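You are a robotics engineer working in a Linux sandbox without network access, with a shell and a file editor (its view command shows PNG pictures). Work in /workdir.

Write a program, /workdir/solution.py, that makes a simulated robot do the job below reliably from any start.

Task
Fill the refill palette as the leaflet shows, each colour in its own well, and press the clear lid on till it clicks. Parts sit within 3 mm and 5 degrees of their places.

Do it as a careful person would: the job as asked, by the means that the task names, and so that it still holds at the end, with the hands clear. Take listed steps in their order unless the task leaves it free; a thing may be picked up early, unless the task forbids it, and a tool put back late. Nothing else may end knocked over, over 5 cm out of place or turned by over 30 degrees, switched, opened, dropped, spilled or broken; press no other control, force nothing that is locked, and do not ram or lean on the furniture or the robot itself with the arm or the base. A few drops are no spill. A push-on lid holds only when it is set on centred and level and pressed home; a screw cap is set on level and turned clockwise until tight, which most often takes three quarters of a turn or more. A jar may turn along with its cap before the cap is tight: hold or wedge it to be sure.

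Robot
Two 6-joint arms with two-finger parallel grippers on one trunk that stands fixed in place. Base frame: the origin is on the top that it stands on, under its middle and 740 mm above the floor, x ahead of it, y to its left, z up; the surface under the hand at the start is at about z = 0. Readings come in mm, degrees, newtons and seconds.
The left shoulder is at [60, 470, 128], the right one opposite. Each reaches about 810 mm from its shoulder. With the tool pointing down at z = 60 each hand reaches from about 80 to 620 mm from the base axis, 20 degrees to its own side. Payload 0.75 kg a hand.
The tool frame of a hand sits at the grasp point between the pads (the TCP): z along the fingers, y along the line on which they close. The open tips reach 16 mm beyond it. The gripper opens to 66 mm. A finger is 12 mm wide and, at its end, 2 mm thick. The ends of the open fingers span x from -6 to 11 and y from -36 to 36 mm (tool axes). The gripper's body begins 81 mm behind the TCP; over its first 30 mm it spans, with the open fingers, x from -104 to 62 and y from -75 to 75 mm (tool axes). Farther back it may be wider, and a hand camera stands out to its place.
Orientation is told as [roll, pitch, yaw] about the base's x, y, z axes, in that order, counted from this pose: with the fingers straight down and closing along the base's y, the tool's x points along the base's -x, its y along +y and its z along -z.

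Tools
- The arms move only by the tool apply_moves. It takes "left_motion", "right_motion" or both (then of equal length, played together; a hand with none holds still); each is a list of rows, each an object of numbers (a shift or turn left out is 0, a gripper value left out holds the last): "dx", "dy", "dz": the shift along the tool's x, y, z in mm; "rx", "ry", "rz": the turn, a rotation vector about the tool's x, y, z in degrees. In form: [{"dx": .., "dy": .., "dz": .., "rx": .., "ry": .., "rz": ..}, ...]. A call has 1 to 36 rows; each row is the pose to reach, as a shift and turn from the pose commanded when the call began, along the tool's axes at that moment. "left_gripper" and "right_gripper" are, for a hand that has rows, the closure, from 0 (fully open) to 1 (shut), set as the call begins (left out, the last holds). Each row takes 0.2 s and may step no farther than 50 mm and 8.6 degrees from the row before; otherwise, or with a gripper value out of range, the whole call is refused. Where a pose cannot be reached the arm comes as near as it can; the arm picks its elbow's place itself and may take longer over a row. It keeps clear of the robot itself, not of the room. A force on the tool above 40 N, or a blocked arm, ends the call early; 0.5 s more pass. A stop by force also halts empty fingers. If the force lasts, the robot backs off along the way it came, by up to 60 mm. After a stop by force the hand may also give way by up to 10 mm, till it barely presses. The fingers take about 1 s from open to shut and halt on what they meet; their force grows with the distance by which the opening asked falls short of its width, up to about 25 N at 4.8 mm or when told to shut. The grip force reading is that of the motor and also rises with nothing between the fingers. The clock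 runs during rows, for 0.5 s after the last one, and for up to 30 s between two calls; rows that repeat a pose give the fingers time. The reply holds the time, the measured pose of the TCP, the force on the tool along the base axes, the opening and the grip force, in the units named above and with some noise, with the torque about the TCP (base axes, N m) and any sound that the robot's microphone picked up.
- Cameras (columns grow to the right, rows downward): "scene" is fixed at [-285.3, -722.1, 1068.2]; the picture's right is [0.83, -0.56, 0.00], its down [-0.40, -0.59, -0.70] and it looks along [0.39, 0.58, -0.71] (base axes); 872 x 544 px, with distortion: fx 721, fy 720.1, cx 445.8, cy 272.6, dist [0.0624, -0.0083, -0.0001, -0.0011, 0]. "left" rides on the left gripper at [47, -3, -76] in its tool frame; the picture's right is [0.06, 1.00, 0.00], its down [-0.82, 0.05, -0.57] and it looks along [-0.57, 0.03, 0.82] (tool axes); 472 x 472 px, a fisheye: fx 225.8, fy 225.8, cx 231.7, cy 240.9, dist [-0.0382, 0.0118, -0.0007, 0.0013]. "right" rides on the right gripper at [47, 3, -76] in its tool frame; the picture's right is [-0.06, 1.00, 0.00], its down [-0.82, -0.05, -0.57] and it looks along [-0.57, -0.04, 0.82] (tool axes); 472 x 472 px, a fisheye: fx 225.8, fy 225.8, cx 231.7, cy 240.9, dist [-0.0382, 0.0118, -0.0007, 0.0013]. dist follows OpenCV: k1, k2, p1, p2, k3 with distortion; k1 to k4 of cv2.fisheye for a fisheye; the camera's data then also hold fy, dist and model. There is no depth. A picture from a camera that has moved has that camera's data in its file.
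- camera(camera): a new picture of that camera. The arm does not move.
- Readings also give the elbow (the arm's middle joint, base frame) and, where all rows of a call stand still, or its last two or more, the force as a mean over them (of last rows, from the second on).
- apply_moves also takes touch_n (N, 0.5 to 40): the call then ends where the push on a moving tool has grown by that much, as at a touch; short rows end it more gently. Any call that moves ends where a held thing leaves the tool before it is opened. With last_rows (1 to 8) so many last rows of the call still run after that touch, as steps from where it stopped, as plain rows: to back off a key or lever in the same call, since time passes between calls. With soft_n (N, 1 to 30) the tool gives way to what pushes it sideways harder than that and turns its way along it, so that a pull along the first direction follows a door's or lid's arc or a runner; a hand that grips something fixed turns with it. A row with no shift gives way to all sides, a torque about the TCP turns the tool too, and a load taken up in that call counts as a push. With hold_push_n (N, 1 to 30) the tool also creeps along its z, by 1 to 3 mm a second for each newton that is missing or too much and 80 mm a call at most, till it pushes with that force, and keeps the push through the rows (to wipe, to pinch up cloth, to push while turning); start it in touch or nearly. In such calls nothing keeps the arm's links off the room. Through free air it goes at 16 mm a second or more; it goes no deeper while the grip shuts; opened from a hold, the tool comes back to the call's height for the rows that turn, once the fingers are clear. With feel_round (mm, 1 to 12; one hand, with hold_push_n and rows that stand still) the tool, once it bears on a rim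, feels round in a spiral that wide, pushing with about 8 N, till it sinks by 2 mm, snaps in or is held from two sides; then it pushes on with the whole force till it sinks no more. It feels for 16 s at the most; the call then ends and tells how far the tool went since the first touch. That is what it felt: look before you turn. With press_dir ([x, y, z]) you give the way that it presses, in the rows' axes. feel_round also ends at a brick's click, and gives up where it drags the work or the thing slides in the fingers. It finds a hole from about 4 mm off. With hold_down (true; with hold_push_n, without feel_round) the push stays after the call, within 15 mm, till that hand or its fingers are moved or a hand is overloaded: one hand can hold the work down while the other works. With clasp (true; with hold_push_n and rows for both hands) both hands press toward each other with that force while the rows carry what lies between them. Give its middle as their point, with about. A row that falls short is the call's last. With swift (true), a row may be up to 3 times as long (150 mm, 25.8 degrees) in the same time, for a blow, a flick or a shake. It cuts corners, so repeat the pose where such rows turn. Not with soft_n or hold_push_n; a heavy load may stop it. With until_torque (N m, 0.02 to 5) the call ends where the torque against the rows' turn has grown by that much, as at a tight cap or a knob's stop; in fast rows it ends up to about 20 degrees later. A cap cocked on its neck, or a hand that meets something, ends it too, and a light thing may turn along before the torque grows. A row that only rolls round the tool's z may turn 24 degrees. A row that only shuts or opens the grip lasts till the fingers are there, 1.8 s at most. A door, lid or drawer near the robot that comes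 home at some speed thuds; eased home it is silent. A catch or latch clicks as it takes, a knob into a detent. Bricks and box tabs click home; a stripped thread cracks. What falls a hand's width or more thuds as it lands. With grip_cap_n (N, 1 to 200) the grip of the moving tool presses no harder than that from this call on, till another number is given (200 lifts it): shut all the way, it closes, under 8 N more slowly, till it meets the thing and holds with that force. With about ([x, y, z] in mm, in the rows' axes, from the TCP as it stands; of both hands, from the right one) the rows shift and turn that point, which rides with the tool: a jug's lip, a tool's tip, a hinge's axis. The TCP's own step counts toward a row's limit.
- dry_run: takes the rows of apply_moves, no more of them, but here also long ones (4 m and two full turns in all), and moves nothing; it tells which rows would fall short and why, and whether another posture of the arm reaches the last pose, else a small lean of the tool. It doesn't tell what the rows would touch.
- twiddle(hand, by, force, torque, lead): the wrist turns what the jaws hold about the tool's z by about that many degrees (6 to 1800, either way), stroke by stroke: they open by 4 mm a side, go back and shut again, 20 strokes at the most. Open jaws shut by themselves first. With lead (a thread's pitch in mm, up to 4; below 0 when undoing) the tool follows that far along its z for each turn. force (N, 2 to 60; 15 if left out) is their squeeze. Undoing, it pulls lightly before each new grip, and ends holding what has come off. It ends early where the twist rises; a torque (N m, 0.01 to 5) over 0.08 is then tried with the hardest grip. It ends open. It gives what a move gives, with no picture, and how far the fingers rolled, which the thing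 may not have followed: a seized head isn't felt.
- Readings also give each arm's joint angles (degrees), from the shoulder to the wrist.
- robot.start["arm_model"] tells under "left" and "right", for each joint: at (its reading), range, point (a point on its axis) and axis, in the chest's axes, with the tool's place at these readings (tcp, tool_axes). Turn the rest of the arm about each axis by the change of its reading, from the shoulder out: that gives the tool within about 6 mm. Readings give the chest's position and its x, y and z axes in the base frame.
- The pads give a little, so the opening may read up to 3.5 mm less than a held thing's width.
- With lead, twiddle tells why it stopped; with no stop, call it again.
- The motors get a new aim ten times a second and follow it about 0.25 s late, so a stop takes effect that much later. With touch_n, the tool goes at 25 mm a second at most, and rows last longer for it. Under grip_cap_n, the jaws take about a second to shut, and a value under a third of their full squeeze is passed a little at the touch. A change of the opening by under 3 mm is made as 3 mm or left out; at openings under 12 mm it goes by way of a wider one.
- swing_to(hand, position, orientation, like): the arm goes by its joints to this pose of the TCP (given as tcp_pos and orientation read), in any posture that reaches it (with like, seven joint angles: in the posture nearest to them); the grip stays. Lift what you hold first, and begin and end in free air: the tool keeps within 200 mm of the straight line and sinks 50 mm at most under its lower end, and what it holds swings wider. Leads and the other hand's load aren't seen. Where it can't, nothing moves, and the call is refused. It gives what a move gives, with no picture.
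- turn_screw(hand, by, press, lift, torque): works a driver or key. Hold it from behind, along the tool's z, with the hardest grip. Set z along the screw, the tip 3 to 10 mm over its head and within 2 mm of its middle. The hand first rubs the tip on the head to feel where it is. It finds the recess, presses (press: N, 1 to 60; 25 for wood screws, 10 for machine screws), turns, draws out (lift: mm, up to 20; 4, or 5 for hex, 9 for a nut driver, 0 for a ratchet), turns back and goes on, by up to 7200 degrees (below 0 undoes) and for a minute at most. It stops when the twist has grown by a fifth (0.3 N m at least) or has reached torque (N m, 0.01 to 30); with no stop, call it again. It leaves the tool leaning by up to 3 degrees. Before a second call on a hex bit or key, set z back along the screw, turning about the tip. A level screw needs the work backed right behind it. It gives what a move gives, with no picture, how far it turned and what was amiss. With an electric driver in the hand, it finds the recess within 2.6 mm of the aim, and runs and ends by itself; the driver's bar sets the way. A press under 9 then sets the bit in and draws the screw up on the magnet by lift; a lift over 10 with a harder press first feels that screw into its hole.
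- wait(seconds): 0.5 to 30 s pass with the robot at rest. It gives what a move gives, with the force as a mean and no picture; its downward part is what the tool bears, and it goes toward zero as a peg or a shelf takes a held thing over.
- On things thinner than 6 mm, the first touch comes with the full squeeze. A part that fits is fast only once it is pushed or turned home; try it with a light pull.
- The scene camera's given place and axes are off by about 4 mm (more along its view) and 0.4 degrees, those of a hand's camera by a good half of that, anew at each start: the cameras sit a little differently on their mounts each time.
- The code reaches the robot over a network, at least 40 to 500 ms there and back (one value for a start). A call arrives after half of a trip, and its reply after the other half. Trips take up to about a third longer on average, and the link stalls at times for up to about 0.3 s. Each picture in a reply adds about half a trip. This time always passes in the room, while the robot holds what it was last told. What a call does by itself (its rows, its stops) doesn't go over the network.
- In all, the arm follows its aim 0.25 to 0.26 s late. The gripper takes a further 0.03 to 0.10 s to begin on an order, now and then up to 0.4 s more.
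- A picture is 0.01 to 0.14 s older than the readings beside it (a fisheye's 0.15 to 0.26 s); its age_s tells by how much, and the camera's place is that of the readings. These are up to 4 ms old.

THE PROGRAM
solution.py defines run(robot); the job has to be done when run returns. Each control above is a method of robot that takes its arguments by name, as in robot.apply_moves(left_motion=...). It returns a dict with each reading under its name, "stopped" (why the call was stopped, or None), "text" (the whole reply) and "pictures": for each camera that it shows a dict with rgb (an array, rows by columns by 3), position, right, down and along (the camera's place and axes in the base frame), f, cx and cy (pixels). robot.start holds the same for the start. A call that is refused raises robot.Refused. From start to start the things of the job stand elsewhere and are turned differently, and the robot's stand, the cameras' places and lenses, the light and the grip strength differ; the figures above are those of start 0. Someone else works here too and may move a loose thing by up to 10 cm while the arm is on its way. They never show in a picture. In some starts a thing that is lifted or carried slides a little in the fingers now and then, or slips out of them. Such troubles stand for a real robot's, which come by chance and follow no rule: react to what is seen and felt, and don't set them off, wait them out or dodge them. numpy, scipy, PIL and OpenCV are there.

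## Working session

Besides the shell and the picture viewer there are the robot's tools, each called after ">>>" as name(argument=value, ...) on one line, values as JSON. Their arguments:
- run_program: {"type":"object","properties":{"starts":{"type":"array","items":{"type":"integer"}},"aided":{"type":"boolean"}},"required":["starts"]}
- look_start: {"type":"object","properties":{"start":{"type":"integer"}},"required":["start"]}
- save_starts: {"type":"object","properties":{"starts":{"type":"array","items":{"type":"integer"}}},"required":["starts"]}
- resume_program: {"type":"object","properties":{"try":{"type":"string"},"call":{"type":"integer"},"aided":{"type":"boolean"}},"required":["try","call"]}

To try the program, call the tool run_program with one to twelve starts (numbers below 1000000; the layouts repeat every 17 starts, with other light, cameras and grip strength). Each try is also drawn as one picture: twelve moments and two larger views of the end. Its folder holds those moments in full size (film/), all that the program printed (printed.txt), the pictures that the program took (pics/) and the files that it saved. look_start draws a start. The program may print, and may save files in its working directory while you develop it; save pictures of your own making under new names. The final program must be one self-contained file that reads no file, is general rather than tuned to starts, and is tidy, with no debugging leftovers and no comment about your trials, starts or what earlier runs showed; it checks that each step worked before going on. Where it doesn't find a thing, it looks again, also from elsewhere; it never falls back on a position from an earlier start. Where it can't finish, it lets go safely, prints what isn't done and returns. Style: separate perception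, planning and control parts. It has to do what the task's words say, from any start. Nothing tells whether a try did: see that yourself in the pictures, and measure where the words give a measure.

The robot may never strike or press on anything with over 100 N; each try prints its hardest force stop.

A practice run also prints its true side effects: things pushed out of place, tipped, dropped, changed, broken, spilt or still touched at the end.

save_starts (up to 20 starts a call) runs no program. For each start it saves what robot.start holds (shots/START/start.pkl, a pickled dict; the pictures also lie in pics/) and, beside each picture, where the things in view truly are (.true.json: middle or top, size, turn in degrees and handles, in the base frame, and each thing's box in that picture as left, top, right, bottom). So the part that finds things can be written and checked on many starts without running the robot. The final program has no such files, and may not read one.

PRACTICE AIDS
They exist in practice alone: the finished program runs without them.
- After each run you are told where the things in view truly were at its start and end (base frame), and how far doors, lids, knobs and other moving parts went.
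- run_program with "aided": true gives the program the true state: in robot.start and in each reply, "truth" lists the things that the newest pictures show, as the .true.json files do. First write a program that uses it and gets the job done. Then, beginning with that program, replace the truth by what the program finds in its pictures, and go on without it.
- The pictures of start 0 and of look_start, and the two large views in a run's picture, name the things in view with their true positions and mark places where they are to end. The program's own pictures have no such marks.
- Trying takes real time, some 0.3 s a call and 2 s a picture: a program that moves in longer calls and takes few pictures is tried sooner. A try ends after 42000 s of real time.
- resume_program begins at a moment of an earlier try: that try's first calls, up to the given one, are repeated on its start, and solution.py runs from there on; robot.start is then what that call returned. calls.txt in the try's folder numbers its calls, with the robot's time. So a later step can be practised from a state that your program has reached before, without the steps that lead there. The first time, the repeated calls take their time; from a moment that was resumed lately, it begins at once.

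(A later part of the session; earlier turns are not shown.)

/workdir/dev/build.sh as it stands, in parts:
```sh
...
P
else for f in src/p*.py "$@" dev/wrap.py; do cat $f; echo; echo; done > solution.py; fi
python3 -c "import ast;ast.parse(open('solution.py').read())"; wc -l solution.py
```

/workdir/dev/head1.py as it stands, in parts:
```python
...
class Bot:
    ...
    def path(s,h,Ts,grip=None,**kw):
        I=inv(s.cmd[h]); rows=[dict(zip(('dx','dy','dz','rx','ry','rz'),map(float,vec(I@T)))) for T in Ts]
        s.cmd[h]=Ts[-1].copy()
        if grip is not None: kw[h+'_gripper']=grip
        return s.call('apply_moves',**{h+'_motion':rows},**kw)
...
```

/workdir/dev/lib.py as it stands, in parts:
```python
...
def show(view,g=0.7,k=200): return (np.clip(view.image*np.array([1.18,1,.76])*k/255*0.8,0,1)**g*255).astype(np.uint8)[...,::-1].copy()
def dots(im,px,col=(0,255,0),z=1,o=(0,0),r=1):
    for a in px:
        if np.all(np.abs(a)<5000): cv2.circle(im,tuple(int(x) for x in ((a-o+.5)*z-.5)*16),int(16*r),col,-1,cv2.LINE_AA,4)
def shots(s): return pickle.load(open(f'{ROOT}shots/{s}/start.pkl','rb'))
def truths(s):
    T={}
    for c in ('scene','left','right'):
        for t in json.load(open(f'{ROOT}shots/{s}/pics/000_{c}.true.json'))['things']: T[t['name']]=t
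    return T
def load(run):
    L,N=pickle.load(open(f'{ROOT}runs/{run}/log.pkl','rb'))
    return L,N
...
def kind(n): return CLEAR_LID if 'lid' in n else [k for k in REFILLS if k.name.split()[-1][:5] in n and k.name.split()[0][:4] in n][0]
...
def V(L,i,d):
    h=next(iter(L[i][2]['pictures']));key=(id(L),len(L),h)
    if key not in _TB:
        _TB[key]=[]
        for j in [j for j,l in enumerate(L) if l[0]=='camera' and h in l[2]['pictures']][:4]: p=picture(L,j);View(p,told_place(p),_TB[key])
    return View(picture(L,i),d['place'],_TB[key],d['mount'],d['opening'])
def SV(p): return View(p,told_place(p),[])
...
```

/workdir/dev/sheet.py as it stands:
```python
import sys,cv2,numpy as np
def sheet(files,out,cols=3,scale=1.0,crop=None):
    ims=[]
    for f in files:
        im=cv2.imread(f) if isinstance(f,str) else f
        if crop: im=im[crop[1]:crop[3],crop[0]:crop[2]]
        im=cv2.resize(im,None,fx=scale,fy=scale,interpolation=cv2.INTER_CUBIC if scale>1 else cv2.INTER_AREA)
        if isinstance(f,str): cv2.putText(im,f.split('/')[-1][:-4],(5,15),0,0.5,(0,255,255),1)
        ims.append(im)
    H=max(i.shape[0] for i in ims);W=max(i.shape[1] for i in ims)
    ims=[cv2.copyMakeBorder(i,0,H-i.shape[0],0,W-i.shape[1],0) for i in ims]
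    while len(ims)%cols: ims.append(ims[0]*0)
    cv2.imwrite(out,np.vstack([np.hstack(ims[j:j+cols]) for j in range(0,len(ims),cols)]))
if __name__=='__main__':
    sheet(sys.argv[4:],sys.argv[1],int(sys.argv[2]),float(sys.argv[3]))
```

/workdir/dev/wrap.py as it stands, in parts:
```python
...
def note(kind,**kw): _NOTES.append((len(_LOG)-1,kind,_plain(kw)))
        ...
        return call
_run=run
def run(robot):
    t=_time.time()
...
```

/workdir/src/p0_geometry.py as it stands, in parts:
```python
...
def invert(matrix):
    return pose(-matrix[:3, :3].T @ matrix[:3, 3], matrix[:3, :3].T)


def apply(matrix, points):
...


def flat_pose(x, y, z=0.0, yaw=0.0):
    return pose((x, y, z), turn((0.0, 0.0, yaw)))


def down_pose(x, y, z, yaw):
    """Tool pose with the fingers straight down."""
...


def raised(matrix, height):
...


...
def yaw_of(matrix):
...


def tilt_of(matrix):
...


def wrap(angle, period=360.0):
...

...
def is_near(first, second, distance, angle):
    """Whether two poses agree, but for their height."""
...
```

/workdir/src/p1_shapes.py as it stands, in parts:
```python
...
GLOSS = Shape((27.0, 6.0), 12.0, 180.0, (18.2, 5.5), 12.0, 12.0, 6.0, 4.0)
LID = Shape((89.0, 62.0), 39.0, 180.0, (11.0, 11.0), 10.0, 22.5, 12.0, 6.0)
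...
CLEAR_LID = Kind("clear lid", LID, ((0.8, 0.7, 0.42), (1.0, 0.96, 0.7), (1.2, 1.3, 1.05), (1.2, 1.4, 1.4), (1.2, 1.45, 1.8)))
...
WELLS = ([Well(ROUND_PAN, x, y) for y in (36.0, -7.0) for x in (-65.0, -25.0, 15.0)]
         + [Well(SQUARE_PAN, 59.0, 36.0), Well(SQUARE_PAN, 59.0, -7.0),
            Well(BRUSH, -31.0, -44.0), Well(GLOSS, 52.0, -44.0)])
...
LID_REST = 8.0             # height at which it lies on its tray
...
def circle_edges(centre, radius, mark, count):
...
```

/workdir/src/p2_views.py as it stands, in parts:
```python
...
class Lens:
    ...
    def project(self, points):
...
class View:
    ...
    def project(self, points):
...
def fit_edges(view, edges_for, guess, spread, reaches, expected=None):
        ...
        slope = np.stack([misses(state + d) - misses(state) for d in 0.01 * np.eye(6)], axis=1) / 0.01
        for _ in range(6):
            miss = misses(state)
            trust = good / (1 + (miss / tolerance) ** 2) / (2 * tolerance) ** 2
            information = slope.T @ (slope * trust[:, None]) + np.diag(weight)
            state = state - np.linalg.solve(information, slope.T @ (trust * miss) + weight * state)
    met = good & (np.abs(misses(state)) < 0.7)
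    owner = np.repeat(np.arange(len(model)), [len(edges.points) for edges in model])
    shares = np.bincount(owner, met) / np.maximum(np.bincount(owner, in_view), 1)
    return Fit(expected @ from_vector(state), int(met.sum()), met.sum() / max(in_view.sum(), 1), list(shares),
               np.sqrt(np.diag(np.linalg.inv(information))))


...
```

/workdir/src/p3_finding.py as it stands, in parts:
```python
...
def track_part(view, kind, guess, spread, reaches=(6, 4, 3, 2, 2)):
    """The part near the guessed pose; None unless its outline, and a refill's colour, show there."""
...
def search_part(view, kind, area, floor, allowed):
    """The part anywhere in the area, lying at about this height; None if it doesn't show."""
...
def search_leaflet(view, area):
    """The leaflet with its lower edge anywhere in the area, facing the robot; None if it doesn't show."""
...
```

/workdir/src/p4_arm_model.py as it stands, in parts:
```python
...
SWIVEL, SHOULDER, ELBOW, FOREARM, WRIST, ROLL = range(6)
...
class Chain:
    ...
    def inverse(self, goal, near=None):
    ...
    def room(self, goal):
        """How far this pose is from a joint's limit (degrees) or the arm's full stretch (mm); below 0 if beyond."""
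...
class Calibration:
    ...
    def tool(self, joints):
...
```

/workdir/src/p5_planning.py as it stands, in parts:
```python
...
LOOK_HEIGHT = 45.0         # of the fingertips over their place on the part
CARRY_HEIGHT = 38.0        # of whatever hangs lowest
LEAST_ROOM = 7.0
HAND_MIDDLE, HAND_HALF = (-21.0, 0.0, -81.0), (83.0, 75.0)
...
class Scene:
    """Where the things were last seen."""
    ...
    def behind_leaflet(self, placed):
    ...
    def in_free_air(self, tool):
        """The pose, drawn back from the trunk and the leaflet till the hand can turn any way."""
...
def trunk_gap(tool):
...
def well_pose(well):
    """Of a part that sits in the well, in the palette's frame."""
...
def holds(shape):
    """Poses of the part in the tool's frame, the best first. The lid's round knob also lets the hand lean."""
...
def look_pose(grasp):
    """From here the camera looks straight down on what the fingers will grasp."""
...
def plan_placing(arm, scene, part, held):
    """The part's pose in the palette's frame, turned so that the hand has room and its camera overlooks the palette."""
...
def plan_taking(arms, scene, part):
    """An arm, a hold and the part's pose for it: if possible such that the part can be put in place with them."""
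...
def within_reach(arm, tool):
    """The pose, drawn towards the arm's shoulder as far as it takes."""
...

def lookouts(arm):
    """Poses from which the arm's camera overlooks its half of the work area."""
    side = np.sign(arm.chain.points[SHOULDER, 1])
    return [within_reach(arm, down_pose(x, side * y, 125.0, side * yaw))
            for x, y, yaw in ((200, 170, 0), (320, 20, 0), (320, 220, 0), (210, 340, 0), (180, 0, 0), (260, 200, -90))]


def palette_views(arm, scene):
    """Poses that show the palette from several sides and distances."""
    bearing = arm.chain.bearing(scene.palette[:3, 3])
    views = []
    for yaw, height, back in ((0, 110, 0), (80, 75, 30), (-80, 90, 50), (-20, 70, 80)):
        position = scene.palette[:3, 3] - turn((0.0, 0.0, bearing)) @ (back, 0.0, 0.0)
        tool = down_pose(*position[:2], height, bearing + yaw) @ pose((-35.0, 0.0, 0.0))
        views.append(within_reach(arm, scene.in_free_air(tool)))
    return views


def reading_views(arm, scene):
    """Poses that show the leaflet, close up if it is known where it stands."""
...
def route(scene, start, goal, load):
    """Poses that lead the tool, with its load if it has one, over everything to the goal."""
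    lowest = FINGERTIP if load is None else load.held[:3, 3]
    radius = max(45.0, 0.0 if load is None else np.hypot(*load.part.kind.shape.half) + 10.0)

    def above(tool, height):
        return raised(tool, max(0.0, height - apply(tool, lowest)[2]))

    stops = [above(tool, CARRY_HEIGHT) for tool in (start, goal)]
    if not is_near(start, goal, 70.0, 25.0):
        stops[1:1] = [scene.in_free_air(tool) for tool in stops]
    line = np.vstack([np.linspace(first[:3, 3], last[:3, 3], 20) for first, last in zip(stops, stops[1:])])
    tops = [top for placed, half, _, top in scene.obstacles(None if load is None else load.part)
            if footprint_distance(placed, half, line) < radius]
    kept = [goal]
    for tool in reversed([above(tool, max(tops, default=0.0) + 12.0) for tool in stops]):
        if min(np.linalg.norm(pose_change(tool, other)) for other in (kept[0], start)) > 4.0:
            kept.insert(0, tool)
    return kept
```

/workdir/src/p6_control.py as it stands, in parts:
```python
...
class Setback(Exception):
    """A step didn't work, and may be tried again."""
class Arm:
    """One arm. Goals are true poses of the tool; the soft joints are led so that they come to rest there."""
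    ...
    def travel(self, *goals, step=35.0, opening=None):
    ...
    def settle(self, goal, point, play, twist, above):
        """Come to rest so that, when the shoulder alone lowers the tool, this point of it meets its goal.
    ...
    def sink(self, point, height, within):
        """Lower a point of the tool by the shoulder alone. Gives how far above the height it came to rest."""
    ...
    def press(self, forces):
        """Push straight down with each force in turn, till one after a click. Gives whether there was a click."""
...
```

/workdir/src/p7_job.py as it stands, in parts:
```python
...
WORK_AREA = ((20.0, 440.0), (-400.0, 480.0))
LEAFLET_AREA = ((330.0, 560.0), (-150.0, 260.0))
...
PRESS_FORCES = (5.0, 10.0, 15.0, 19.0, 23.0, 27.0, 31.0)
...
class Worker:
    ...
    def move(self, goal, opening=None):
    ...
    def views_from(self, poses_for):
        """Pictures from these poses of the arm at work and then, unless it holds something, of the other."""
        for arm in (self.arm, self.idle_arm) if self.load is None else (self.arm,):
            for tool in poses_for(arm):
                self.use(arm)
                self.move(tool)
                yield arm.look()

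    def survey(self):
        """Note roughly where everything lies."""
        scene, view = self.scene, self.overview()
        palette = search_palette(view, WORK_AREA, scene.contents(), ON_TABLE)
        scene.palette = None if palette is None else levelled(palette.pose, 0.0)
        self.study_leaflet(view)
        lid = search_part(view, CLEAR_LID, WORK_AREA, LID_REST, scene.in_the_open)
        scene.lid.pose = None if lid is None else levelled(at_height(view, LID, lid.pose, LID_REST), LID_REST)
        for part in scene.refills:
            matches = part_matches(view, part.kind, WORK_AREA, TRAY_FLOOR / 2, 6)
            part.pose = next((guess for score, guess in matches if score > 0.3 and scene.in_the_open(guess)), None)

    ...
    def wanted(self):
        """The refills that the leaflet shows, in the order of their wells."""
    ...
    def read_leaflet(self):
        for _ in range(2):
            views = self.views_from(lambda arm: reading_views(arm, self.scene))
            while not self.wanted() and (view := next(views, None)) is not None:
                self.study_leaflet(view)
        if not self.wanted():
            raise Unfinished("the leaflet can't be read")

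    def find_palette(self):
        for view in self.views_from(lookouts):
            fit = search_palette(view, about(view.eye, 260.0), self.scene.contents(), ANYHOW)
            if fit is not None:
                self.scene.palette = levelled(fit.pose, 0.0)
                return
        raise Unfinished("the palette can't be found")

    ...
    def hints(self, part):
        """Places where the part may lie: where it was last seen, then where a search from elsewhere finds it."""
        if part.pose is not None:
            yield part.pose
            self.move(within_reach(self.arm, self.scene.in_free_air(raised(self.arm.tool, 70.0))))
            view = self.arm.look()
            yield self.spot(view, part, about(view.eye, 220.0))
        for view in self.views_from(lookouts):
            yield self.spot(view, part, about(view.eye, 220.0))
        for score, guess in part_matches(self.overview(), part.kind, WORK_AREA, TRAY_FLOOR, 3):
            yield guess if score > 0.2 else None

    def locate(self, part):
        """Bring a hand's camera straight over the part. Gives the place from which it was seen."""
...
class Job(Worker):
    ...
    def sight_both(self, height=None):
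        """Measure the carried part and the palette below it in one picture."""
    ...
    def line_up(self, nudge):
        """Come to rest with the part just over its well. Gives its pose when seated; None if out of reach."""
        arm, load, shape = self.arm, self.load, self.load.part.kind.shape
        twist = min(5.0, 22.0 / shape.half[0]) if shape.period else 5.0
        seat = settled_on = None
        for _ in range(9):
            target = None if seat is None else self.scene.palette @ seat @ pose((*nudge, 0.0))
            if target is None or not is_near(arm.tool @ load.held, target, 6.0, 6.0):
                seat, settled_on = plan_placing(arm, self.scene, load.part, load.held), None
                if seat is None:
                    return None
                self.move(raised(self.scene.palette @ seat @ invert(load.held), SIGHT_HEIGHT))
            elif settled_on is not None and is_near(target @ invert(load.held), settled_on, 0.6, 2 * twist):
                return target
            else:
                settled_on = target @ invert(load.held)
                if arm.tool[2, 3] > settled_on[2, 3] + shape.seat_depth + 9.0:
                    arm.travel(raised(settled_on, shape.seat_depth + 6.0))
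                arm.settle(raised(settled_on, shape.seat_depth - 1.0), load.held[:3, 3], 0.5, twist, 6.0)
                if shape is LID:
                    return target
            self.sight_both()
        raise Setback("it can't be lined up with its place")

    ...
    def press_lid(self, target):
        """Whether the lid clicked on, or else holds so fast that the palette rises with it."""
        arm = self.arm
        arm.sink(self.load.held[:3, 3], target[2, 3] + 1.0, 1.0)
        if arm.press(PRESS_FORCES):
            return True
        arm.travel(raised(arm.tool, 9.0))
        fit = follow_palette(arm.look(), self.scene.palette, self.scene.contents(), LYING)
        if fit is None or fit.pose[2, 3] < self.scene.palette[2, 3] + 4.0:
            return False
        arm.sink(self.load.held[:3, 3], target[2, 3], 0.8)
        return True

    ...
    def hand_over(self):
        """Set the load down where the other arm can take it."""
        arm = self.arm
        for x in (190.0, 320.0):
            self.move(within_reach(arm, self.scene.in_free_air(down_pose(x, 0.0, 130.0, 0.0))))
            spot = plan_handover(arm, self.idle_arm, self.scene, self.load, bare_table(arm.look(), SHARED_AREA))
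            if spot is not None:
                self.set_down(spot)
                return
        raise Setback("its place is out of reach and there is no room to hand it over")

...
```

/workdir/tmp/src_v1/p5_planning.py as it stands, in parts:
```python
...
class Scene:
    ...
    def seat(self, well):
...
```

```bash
        """Look at a refill that was just let go from two sides, to see that it lies flat in its well."""
        arm, shape, sights = self.arm, part.kind.shape, []
        let_go = raised(arm.tool, -HOVER_HEIGHT)
        for tool in (None, within_reach(arm, look_pose(let_go))):
            if tool is not None:
                arm.travel(tool)
            view = arm.look()
            fit = track_part(view, part.kind, part.pose, LYING) if self.sight_palette(view, part.well) else None
            if fit is None:
                raise Setback("it doesn't show in its well")
            sights.append((apply(invert(self.scene.palette), view.eye), invert(self.scene.palette) @ fit.pose))
        seen = crossing(sights, shape)
        seat = nearest_alike(well_pose(part.well), seen, shape)
        if not is_near(levelled(seen, 0.0), seat, 2.8, 4.5) or seen[2, 3] > seat[2, 3] + shape.seat_depth / 2 + 0.5:
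            raise Setback("it doesn't lie flat in its well")
        part.seat = levelled(seen, seat[2, 3])

    def put_in_place(self, part):
        """One attempt. Gives whether the part is in place, as it isn't when it had to be handed over."""
        self.pick_up(part)
        for nudge in NUDGES:
            target = self.line_up(nudge)
            if target is None:
                self.hand_over()
                return False
            if self.press_lid(target) if part is self.scene.lid else self.lower_refill(target):
                self.release()
                if part is not self.scene.lid:
                    self.check_seated(part)
                return True
        raise Setback("it doesn't go in")

    def recover(self):
        """Get the hand clear, with whatever it still holds put back."""
        self.arm.take_up()
        if self.load is not None and self.holding():
            self.set_down(self.load.origin)
        elif self.load is not None:
            self.release()

    def retry(self, what, step):
        """Repeat a step till it gives anything but False."""
        reason = None
        for _ in range(ATTEMPTS):
            try:
                if reason is not None:
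                    self.recover()
                    reason = None
                if step() is not False:
                    return
            except (Setback, self.robot.Refused) as setback:
                reason = setback
                print(f"Setback with {what}: {reason}.")
        raise Unfinished(f"{what} took too many attempts")

    def check_all(self):
        """Forget the seats of refills that no longer show in them."""
        missing = [part for part in self.wanted() if part.seat is not None]
        for tool in palette_views(self.arm, self.scene):
            self.move(tool)
            view = self.arm.look()
            if self.sight_palette(view):
                missing = [part for part in missing if not shows_at(view, part.kind, self.scene.palette @ part.seat)]
            if not missing:
                break
        for part in missing:
            part.pose, part.seat = self.scene.palette @ part.seat, None

    def clear_away(self):
        self.recover()
        self.park()

    def prepare(self):
        self.idle_arm.take_up()
        self.arm.take_up()
        self.use(self.idle_arm)
        self.survey()
        for arm in (self.idle_arm, self.arm):
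            if len(arm.calibration.sightings) < 3:
                self.calibrate(arm)
        self.read_leaflet()

    def fill(self):
        """Put in all the refills that can be put in. Gives what stood in the way of the others."""
        troubles = {}
        for _ in range(3):
            for part in self.wanted():
                if part.seat is None and part not in troubles:
                    try:
                        self.retry(f"the {part.kind.name}", lambda: self.put_in_place(part))
                    except Unfinished as trouble:
                        troubles[part] = str(trouble)
                        self.retry("letting go", self.recover)
            self.retry("the check of the wells", self.check_all)
            if all(part.seat is not None or part in troubles for part in self.wanted()):
                break
        return [troubles.get(part, f"the {part.kind.name} doesn't stay in its well")
                for part in self.wanted() if part.seat is None]

    def do(self):
        self.retry("the first look round", self.prepare)
        troubles = self.fill()
        if troubles:
            raise Unfinished("; ".join(troubles) + "; so the lid is left off")
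        self.retry("the lid", lambda: self.put_in_place(self.scene.lid))


def run(robot):
    job = Job(robot)
    try:
        job.do()
        print("The palette is filled and its lid is on.")
    except Unfinished as trouble:
        print(f"Not done: {trouble}.")
    try:
        job.retry("clearing the hands away", job.clear_away)
    except Unfinished as trouble:
        print(f"Not done: {trouble}.")
P
python3 - <<'P'
s=open('/workdir/src/p1_shapes.py').read()
s=s.replace("TRAY_FLOOR = 4.0\n","LID_DEPTH = 17.0           # without its knob\nLID_REST = 8.0             # height at which it lies on its tray\nTRAY_FLOOR = 4.0\n")
s=s.replace('''def line_edges(''','''def outline(shape):
    """Corners of a box a little larger than the thing."""
    return np.vstack([box_corners((0.0, 0.0, z), np.add(shape.half, 1.5)) for z in (0.0, shape.height)])


def nearest_alike(placed, other, shape):
    """The pose, turned so that the thing looks the same and lies most nearly like the other pose."""
    off = wrap(yaw_of(other) - yaw_of(placed))
    return placed @ flat_pose(0.0, 0.0, 0.0, off - wrap(off, shape.period) if shape.period else off)


def line_edges(''',1)
open('/workdir/src/p1_shapes.py','w').write(s)
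s=open('/workdir/src/p3_finding.py').read()
s=s.replace("IN_HAND = (4.0, 1.5, 6.0, 1.0, 3.0, 3.0)","IN_HAND = (3.0, 3.0, 6.0, 1.5, 1.5, 3.0)")
s=s.replace('''WOOD = (''','''LID_NOISE = (1.0, 1.0, 3.0, 2.0, 2.0, 0.5)   # of the lid's pose, where only its clear walls show
WOOD = (''',1)
s=s.replace('''def search_leaflet(''','''def resting_pose(view, shape, seen, first_eye, first):
    """Where the part lies, from this view and a first one, whose height was only that of the likely floor."""
    if shape is LID:
        return levelled(seen, seen[2, 3])
    height = crossing([(first_eye, first), (view.eye, seen)], shape)[2, 3]
    if abs(height - first[2, 3]) < 2.8 or height < 0:
        height = (height + first[2, 3]) / 2
    return levelled(at_height(view, shape, seen, height), height)


def shows_at(view, kind, placed):
    fit = track_part(view, kind, placed, LYING)
    return fit is not None and is_near(at_height(view, kind.shape, fit.pose, placed[2, 3]), placed, 2.5, 5.0)


def search_leaflet(''')
open('/workdir/src/p3_finding.py','w').write(s)
s=open('/workdir/src/p7_job.py').read()
s=s.replace("shows_whole(kind.shape, fit, precise)","(kind.shape is LID or shows_whole(kind.shape, fit))")
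s=s.replace('''            load.held = invert(self.arm.tool) @ levelled_like(seen, expected)
''','''            rotation = turn((0.0, 0.0, wrap(yaw_of(seen) - yaw_of(expected)))) @ expected[:3, :3]
            load.held = invert(self.arm.tool) @ pose(seen[:3, 3], rotation)
''')
open('/workdir/src/p7_job.py','w').write(s)
P
python3 -c "
import sys;sys.path.insert(0,'/workdir/dev')
from lib import *
print('ok')"; grep -n "yaw_of" src/p0_geometry.py
```

```text
ok
66:    return flat_pose(*matrix[:2, 3], z, yaw_of(matrix))
69:def yaw_of(matrix):
```

```bash
cd /workdir && python3 - <<'P'
s=open('src/p7_job.py').read()
a=s.index("            elif settled_on is not None and is_near(target");b=s.index("            self.sight_both()\n        raise Setback(\"it can't be lined")
s=s[:a]+'''            else:
                goal = target @ invert(load.held)
                if arm.tool[2, 3] > goal[2, 3] + shape.seat_depth + 9.0:
                    arm.travel(raised(goal, shape.seat_depth + 6.0))
                arm.settle(raised(goal, shape.seat_depth - 1.0), load.held[:3, 3], 0.5, twist, 6.0)
                if shape is LID or (last_goal is not None and is_near(goal, last_goal, 1.5, 3 * twist)):
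                    return target
                last_goal = goal
'''+s[b:]
s=s.replace("settled_on","last_goal")
s=s.replace('''        arm = self.arm
        arm.sink(self.load.held[:3, 3], target[2, 3] + 1.0, 1.0)
        if arm.press(PRESS_FORCES):
''','''        arm, point = self.arm, self.load.held[:3, 3]
        arm.sink(point, target[2, 3] + 1.0, 1.0)
        if arm.press(PRESS_FORCES) and apply(arm.tool, point)[2] < target[2, 3] + 3.0:
''').replace("arm.sink(self.load.held[:3, 3], target[2, 3], 0.8)","arm.sink(point, target[2, 3], 0.8)")
s=s.replace("self.move(within_reach(self.arm, self.scene.in_free_air(raised(self.arm.tool, 70.0))))","self.move(lookout_over(self.arm, self.scene, self.arm.tool[:3, 3], yaw_of(self.arm.tool)))")
s=s.replace("self.move(within_reach(arm, self.scene.in_free_air(down_pose(x, 0.0, 130.0, 0.0))))","self.move(lookout_over(arm, self.scene, (x, 0.0), 0.0))")
s=s.replace("self.views_from(lookouts)","self.views_from(lookouts)").replace("for tool in poses_for(arm):","for tool in poses_for(arm, self.scene):").replace("self.views_from(lambda arm: reading_views(arm, self.scene))","self.views_from(reading_views)")
s=s.replace('''        lid = search_part(view, CLEAR_LID, WORK_AREA, LID_REST, scene.in_the_open)
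''','''        lid = search_part(view, CLEAR_LID, WORK_AREA, LID_REST, lambda guess: not scene.behind_leaflet(guess))
''')
s=s.replace('''        self.read_leaflet()

''','''        self.read_leaflet()
        if self.scene.lid.pose is None:
            self.locate(self.scene.lid)

''')
open('src/p7_job.py','w').write(s)
s=open('src/p5_planning.py').read()
a=s.index('def lookouts(');b=s.index('def palette_views')
s=s[:a]+'''def lookout_over(arm, scene, point, yaw):
    return within_reach(arm, scene.in_free_air(down_pose(*point[:2], LOOKOUT_HEIGHT, yaw)))


def lookouts(arm, scene):
    """Poses from which the arm's camera overlooks its half of the work area."""
    side = np.sign(arm.chain.points[SHOULDER, 1])
    return [lookout_over(arm, scene, (x, side * y), side * yaw)
            for x, y, yaw in ((200, 170, 0), (320, 220, 0), (320, 20, 0), (180, 0, 0), (210, 330, 0), (260, 200, -90))]


'''+s[b:]
s=s.replace('''CARRY_HEIGHT = 38.0        # of whatever hangs lowest
''','''LOOKOUT_HEIGHT = 125.0
CARRY_HEIGHT = 38.0        # of a carried part's underside
PASSING_HEIGHT = 55.0      # of empty fingertips on a long way
''')
s=s.replace('''    stops = [above(tool, CARRY_HEIGHT) for tool in (start, goal)]
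    if not is_near(start, goal, 70.0, 25.0):
''','''    long_way = not is_near(start, goal, 70.0, 25.0)
    stops = [above(tool, PASSING_HEIGHT if long_way and load is None else CARRY_HEIGHT) for tool in (start, goal)]
    if long_way:
''')
open('src/p5_planning.py','w').write(s)
s=open('src/p2_views.py').read()
s=s.replace('''    shares = np.bincount(owner, met) / np.maximum(np.bincount(owner, in_view), 1)
''','''    shares = np.bincount(owner, met) / np.maximum(np.bincount(owner, in_view), 1)
''')
open('src/p2_views.py','w').write(s)

s=open('dev/wrap.py').read()
s=s.replace("_run=run\n",'''def _spy_fn(name,summary):
    f=globals()[name]
    def g(*a,**k):
        r=f(*a,**k);note(name,**summary(r,*a,**k));return r
    globals()[name]=g
def _spy_m(cls,name,summary,before=False):
    f=getattr(cls,name)
    def g(self,*a,**k):
        if before: note(name,**summary(None,self,*a,**k));return f(self,*a,**k)
        n=len(_LOG);r=f(self,*a,**k);note(name,calls=len(_LOG)-n,**summary(r,self,*a,**k));return r
    setattr(cls,name,g)
_spy_fn('track_part',lambda r,v,k,g,*a:dict(part=k.name,guess=g,fit=r))
_spy_fn('search_part',lambda r,v,k,area,floor,al:dict(part=k.name,area=area,floor=floor,fit=r))
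_spy_fn('follow_palette',lambda r,v,last,c,*a:dict(last=last,fit=r,seated=[(LID.height and s.half,p) for s,p in c[1]]))
_spy_fn('crossing',lambda r,s,sh:dict(pose=r))
_spy_fn('resting_pose',lambda r,v,sh,seen,e,first:dict(pose=r,first=first,seen=seen))
_spy_m(Arm,'look',lambda r,s:dict(hand=s.hand,place=r.place,mount=s.mount,opening=s.opening,tool=s.tool))
_spy_m(Arm,'sink',lambda r,s,p,h,w:dict(left=r,height=h,at=apply(s.tool,p)))
_spy_m(Arm,'settle',lambda r,s,*a:dict())
_spy_m(Arm,'press',lambda r,s,*a:dict(click=r,tool=s.tool))
_spy_m(Arm,'find_camera',lambda r,s:dict(ok=r))
_spy_m(Job,'calibrate',lambda r,s,a:dict(hand=a.hand,off=a.calibration.offsets,lift=a.calibration.lift,n=len(a.calibration.sightings),pal=s.scene.palette))
_spy_m(Job,'survey',lambda r,s:dict(pal=s.scene.palette,lid=s.scene.lid.pose,leaflet=s.scene.leaflet,hints={p.kind.name:p.pose for p in s.scene.refills},read=len(s.wanted())))
_spy_m(Job,'put_in_place',lambda r,s,p:dict(part=p.kind.name),True)
_spy_m(Job,'pick_up',lambda r,s,p:dict(part=p.kind.name,hand=s.arm.hand,held=s.load.held,opening=s.arm.opening))
_spy_m(Job,'line_up',lambda r,s,n:dict(target=r,held=s.load.held))
_spy_m(Job,'check_seated',lambda r,s,p:dict(seat=p.seat,well=well_pose(p.well)))
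_spy_m(Job,'recover',lambda r,s:dict(),True)
_spy_m(Job,'hand_over',lambda r,s:dict(),True)
_run=run
''')
open('dev/wrap.py','w').write(s)
P
cat > dev/x10.py <<'P'
import sys;sys.path.insert(0,'/workdir/dev')
from lib import *
import time
for r in ('012_start1','012_start5'):
    L,N=load(r)
    for i,tag,d in N:
        if tag in('shut','lifted','carry25') and d['hand']=='right':
            k=kind(d['part']);f=track_part(V(L,i,d),k,d['tool']@d['held'],IN_HAND);print(k.name,tag,np.round(f.shares,2))
# planning on the true layouts
class R: pass
ORDER=['cream','gold','brown','teal','purple','black','pink','orange','brush','gloss']
for s in range(17):
    r=R();r.start=shots(s);A=[Arm(r,'left'),Arm(r,'right')];S=Scene();T=truths(s);t0=time.time()
    t=T['refill palette'];S.palette=flat_pose(*t['centre'][:2],0,t['yaw'])
    S.leaflet=search_leaflet(SV(r.start['pictures']['scene']),LEAFLET_AREA).pose
    t=T['clear palette lid'];S.lid.pose=flat_pose(*t['centre'][:2],8,t['yaw'])
    for p in S.refills:
        t=[t for n,t in T.items() if p.kind.name.split()[-1][:5] in n and p.kind.name.split()[0][:4] in n]
        if t and t[0]['centre'][1]>-500: p.pose=flat_pose(*t[0]['centre'][:2],4 if t[0]['centre'][2]>8 else 0,t[0]['yaw'])
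        for w,n in zip(WELLS,ORDER):
            if n in p.kind.name: p.well=w
    out=[]
    for p in [p for p in S.refills if p.well]+[S.lid]:
        pl=plan_taking(A,S,p)
        if pl is None: out.append(p.kind.name[:4]+':NONE');continue
        a,held,placed=pl;seat=plan_placing(a,S,p,held);tool=placed@invert(held)
        if seat is None: out.append(p.kind.name[:4]+':relay-'+a.hand)
        elif p is S.lid: out.append('lid:%s pitch %d yaw %d room %d turn %d'%(a.hand,tilt_of(held),yaw_of(held),a.chain.room(raised(S.palette@seat@invert(held),38)),wrap(yaw_of(S.palette@seat)-yaw_of(placed))))
        elif a.hand=='right' or p.kind.shape.period==180: out.append('%s:%s trunk %d'%(p.kind.name[:4],a.hand,trunk_gap(tool)))
        if seat is not None: p.seat=seat
    print(s,out,'%.0fs'%(time.time()-t0),[len(reading_views(a,S)) for a in A])
P
python3 dev/x10.py
```

```text
brush shut [1.   1.   0.43 0.85]
brush lifted [1.   1.   0.76 0.87]
brush carry25 [0.79 1.   1.   1.  ]
brush shut [1.   1.   0.65 0.94]
brush lifted [1.   1.   0.87 0.84]
0 ['brus:left trunk 64', 'lip :right trunk 254', 'lid:right pitch 0 yaw -90 room 32 turn 83'] 3s [2, 2]
1 ['brus:right trunk 108', 'lip :right trunk 212', 'lid:right pitch 0 yaw -90 room 29 turn 14'] 3s [1, 2]
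2 ['brus:left trunk 58', 'lip :right trunk 166', 'lid:right pitch 0 yaw -90 room 17 turn -62'] 3s [2, 2]
3 ['brus:right trunk 83', 'lip :relay-right', 'lid:right pitch 0 yaw -90 room 23 turn -14'] 2s [1, 2]
4 ['brus:right trunk 72', 'lip :right trunk 257', 'lid:right pitch 0 yaw -90 room 26 turn 17'] 2s [2, 2]
5 ['brus:right trunk 89', 'lip :right trunk 130', 'lid:right pitch 0 yaw -90 room 28 turn -80'] 2s [2, 2]
6 ['brus:left trunk 51', 'lip :right trunk 241', 'lid:right pitch 14 yaw -90 room 17 turn -6'] 3s [2, 2]
7 ['brus:relay-right', 'lip :right trunk 132', 'lid:right pitch 0 yaw -90 room 25 turn -19'] 3s [2, 2]
8 ['brus:right trunk 150', 'lip :right trunk 97', 'lid:right pitch 0 yaw -90 room 28 turn 1'] 3s [1, 2]
9 ['brus:relay-right', 'lip :right trunk 250', 'lid:right pitch 0 yaw 0 room 7 turn 176'] 2s [1, 2]
10 ['brus:right trunk 57', 'lip :right trunk 251', 'lid:right pitch 0 yaw -90 room 25 turn 56'] 3s [1, 2]
11 ['brus:left trunk 44', 'lip :relay-right', 'lid:right pitch 0 yaw -90 room 17 turn -12'] 2s [2, 2]
12 ['brus:right trunk 79', 'lip :relay-right', 'lid:right pitch 0 yaw -90 room 25 turn -7'] 3s [2, 2]
13 ['brus:relay-right', 'lip :relay-right', 'lid:right pitch 14 yaw -90 room 29 turn 84'] 3s [2, 2]
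14 ['brus:right trunk 196', 'lip :NONE', 'lid:right pitch 0 yaw -90 room 26 turn -4'] 3s [1, 2]
15 ['brus:right trunk 124', 'lip :right trunk 259', 'lid:right pitch 0 yaw -90 room 27 turn 12'] 2s [1, 2]
16 ['brus:relay-right', 'lip :right trunk 26', 'lid:right pitch 0 yaw -90 room 18 turn -6'] 3s [0, 2]
```

```bash
cd /workdir && cat > dev/x11.py <<'P'
import sys;sys.path.insert(0,'/workdir/dev')
from lib import *
class R: pass
r=R();r.start=shots(14);a=Arm(r,'right')
for y in (-94,86):
    tool=flat_pose(67,-115,0,y)@invert(holds(GLOSS)[0])
    print(y,[(round(trunk_gap(t)),round(a.chain.room(t)),a.chain.inverse(t).round()) for t in (tool,look_pose(tool))])
ims=[]
for s in (14,16,10,0):
    p=shots(s)['pictures']['scene'];v=SV(p);im=show(v)
    for z in (0,50,100,150,200,250,300):
        dots(im,v.project(np.array([[0,0,z]])),(0,0,255),r=2)
        if z in(0,100,200): dots(im,v.project(circle_edges((0,0,z),50 if z==0 else 25,None,24)[0].points),(0,255,0),r=.7)
    c=v.project(np.array([0,0,120.])).astype(int);ims.append(cv2.copyMakeBorder(im,200,200,200,200,0)[c[1]+30:c[1]+370,c[0]+30:c[0]+370])
sheet(ims,'tmp/a.png',2,1.7)
P
python3 dev/x11.py
```

```text
-94 [(51, -2, array([  89.,   11.,  117.,   -0.,   51., -177.])), (98, -2, array([  89.,   -1.,  124.,   -0.,   57., -177.]))]
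86 [(3, 58, array([ 89.,  12., 116.,   0.,  52.,   3.])), (0, 55, array([ 89.,  15., 101.,   0.,  64.,   2.]))]
```

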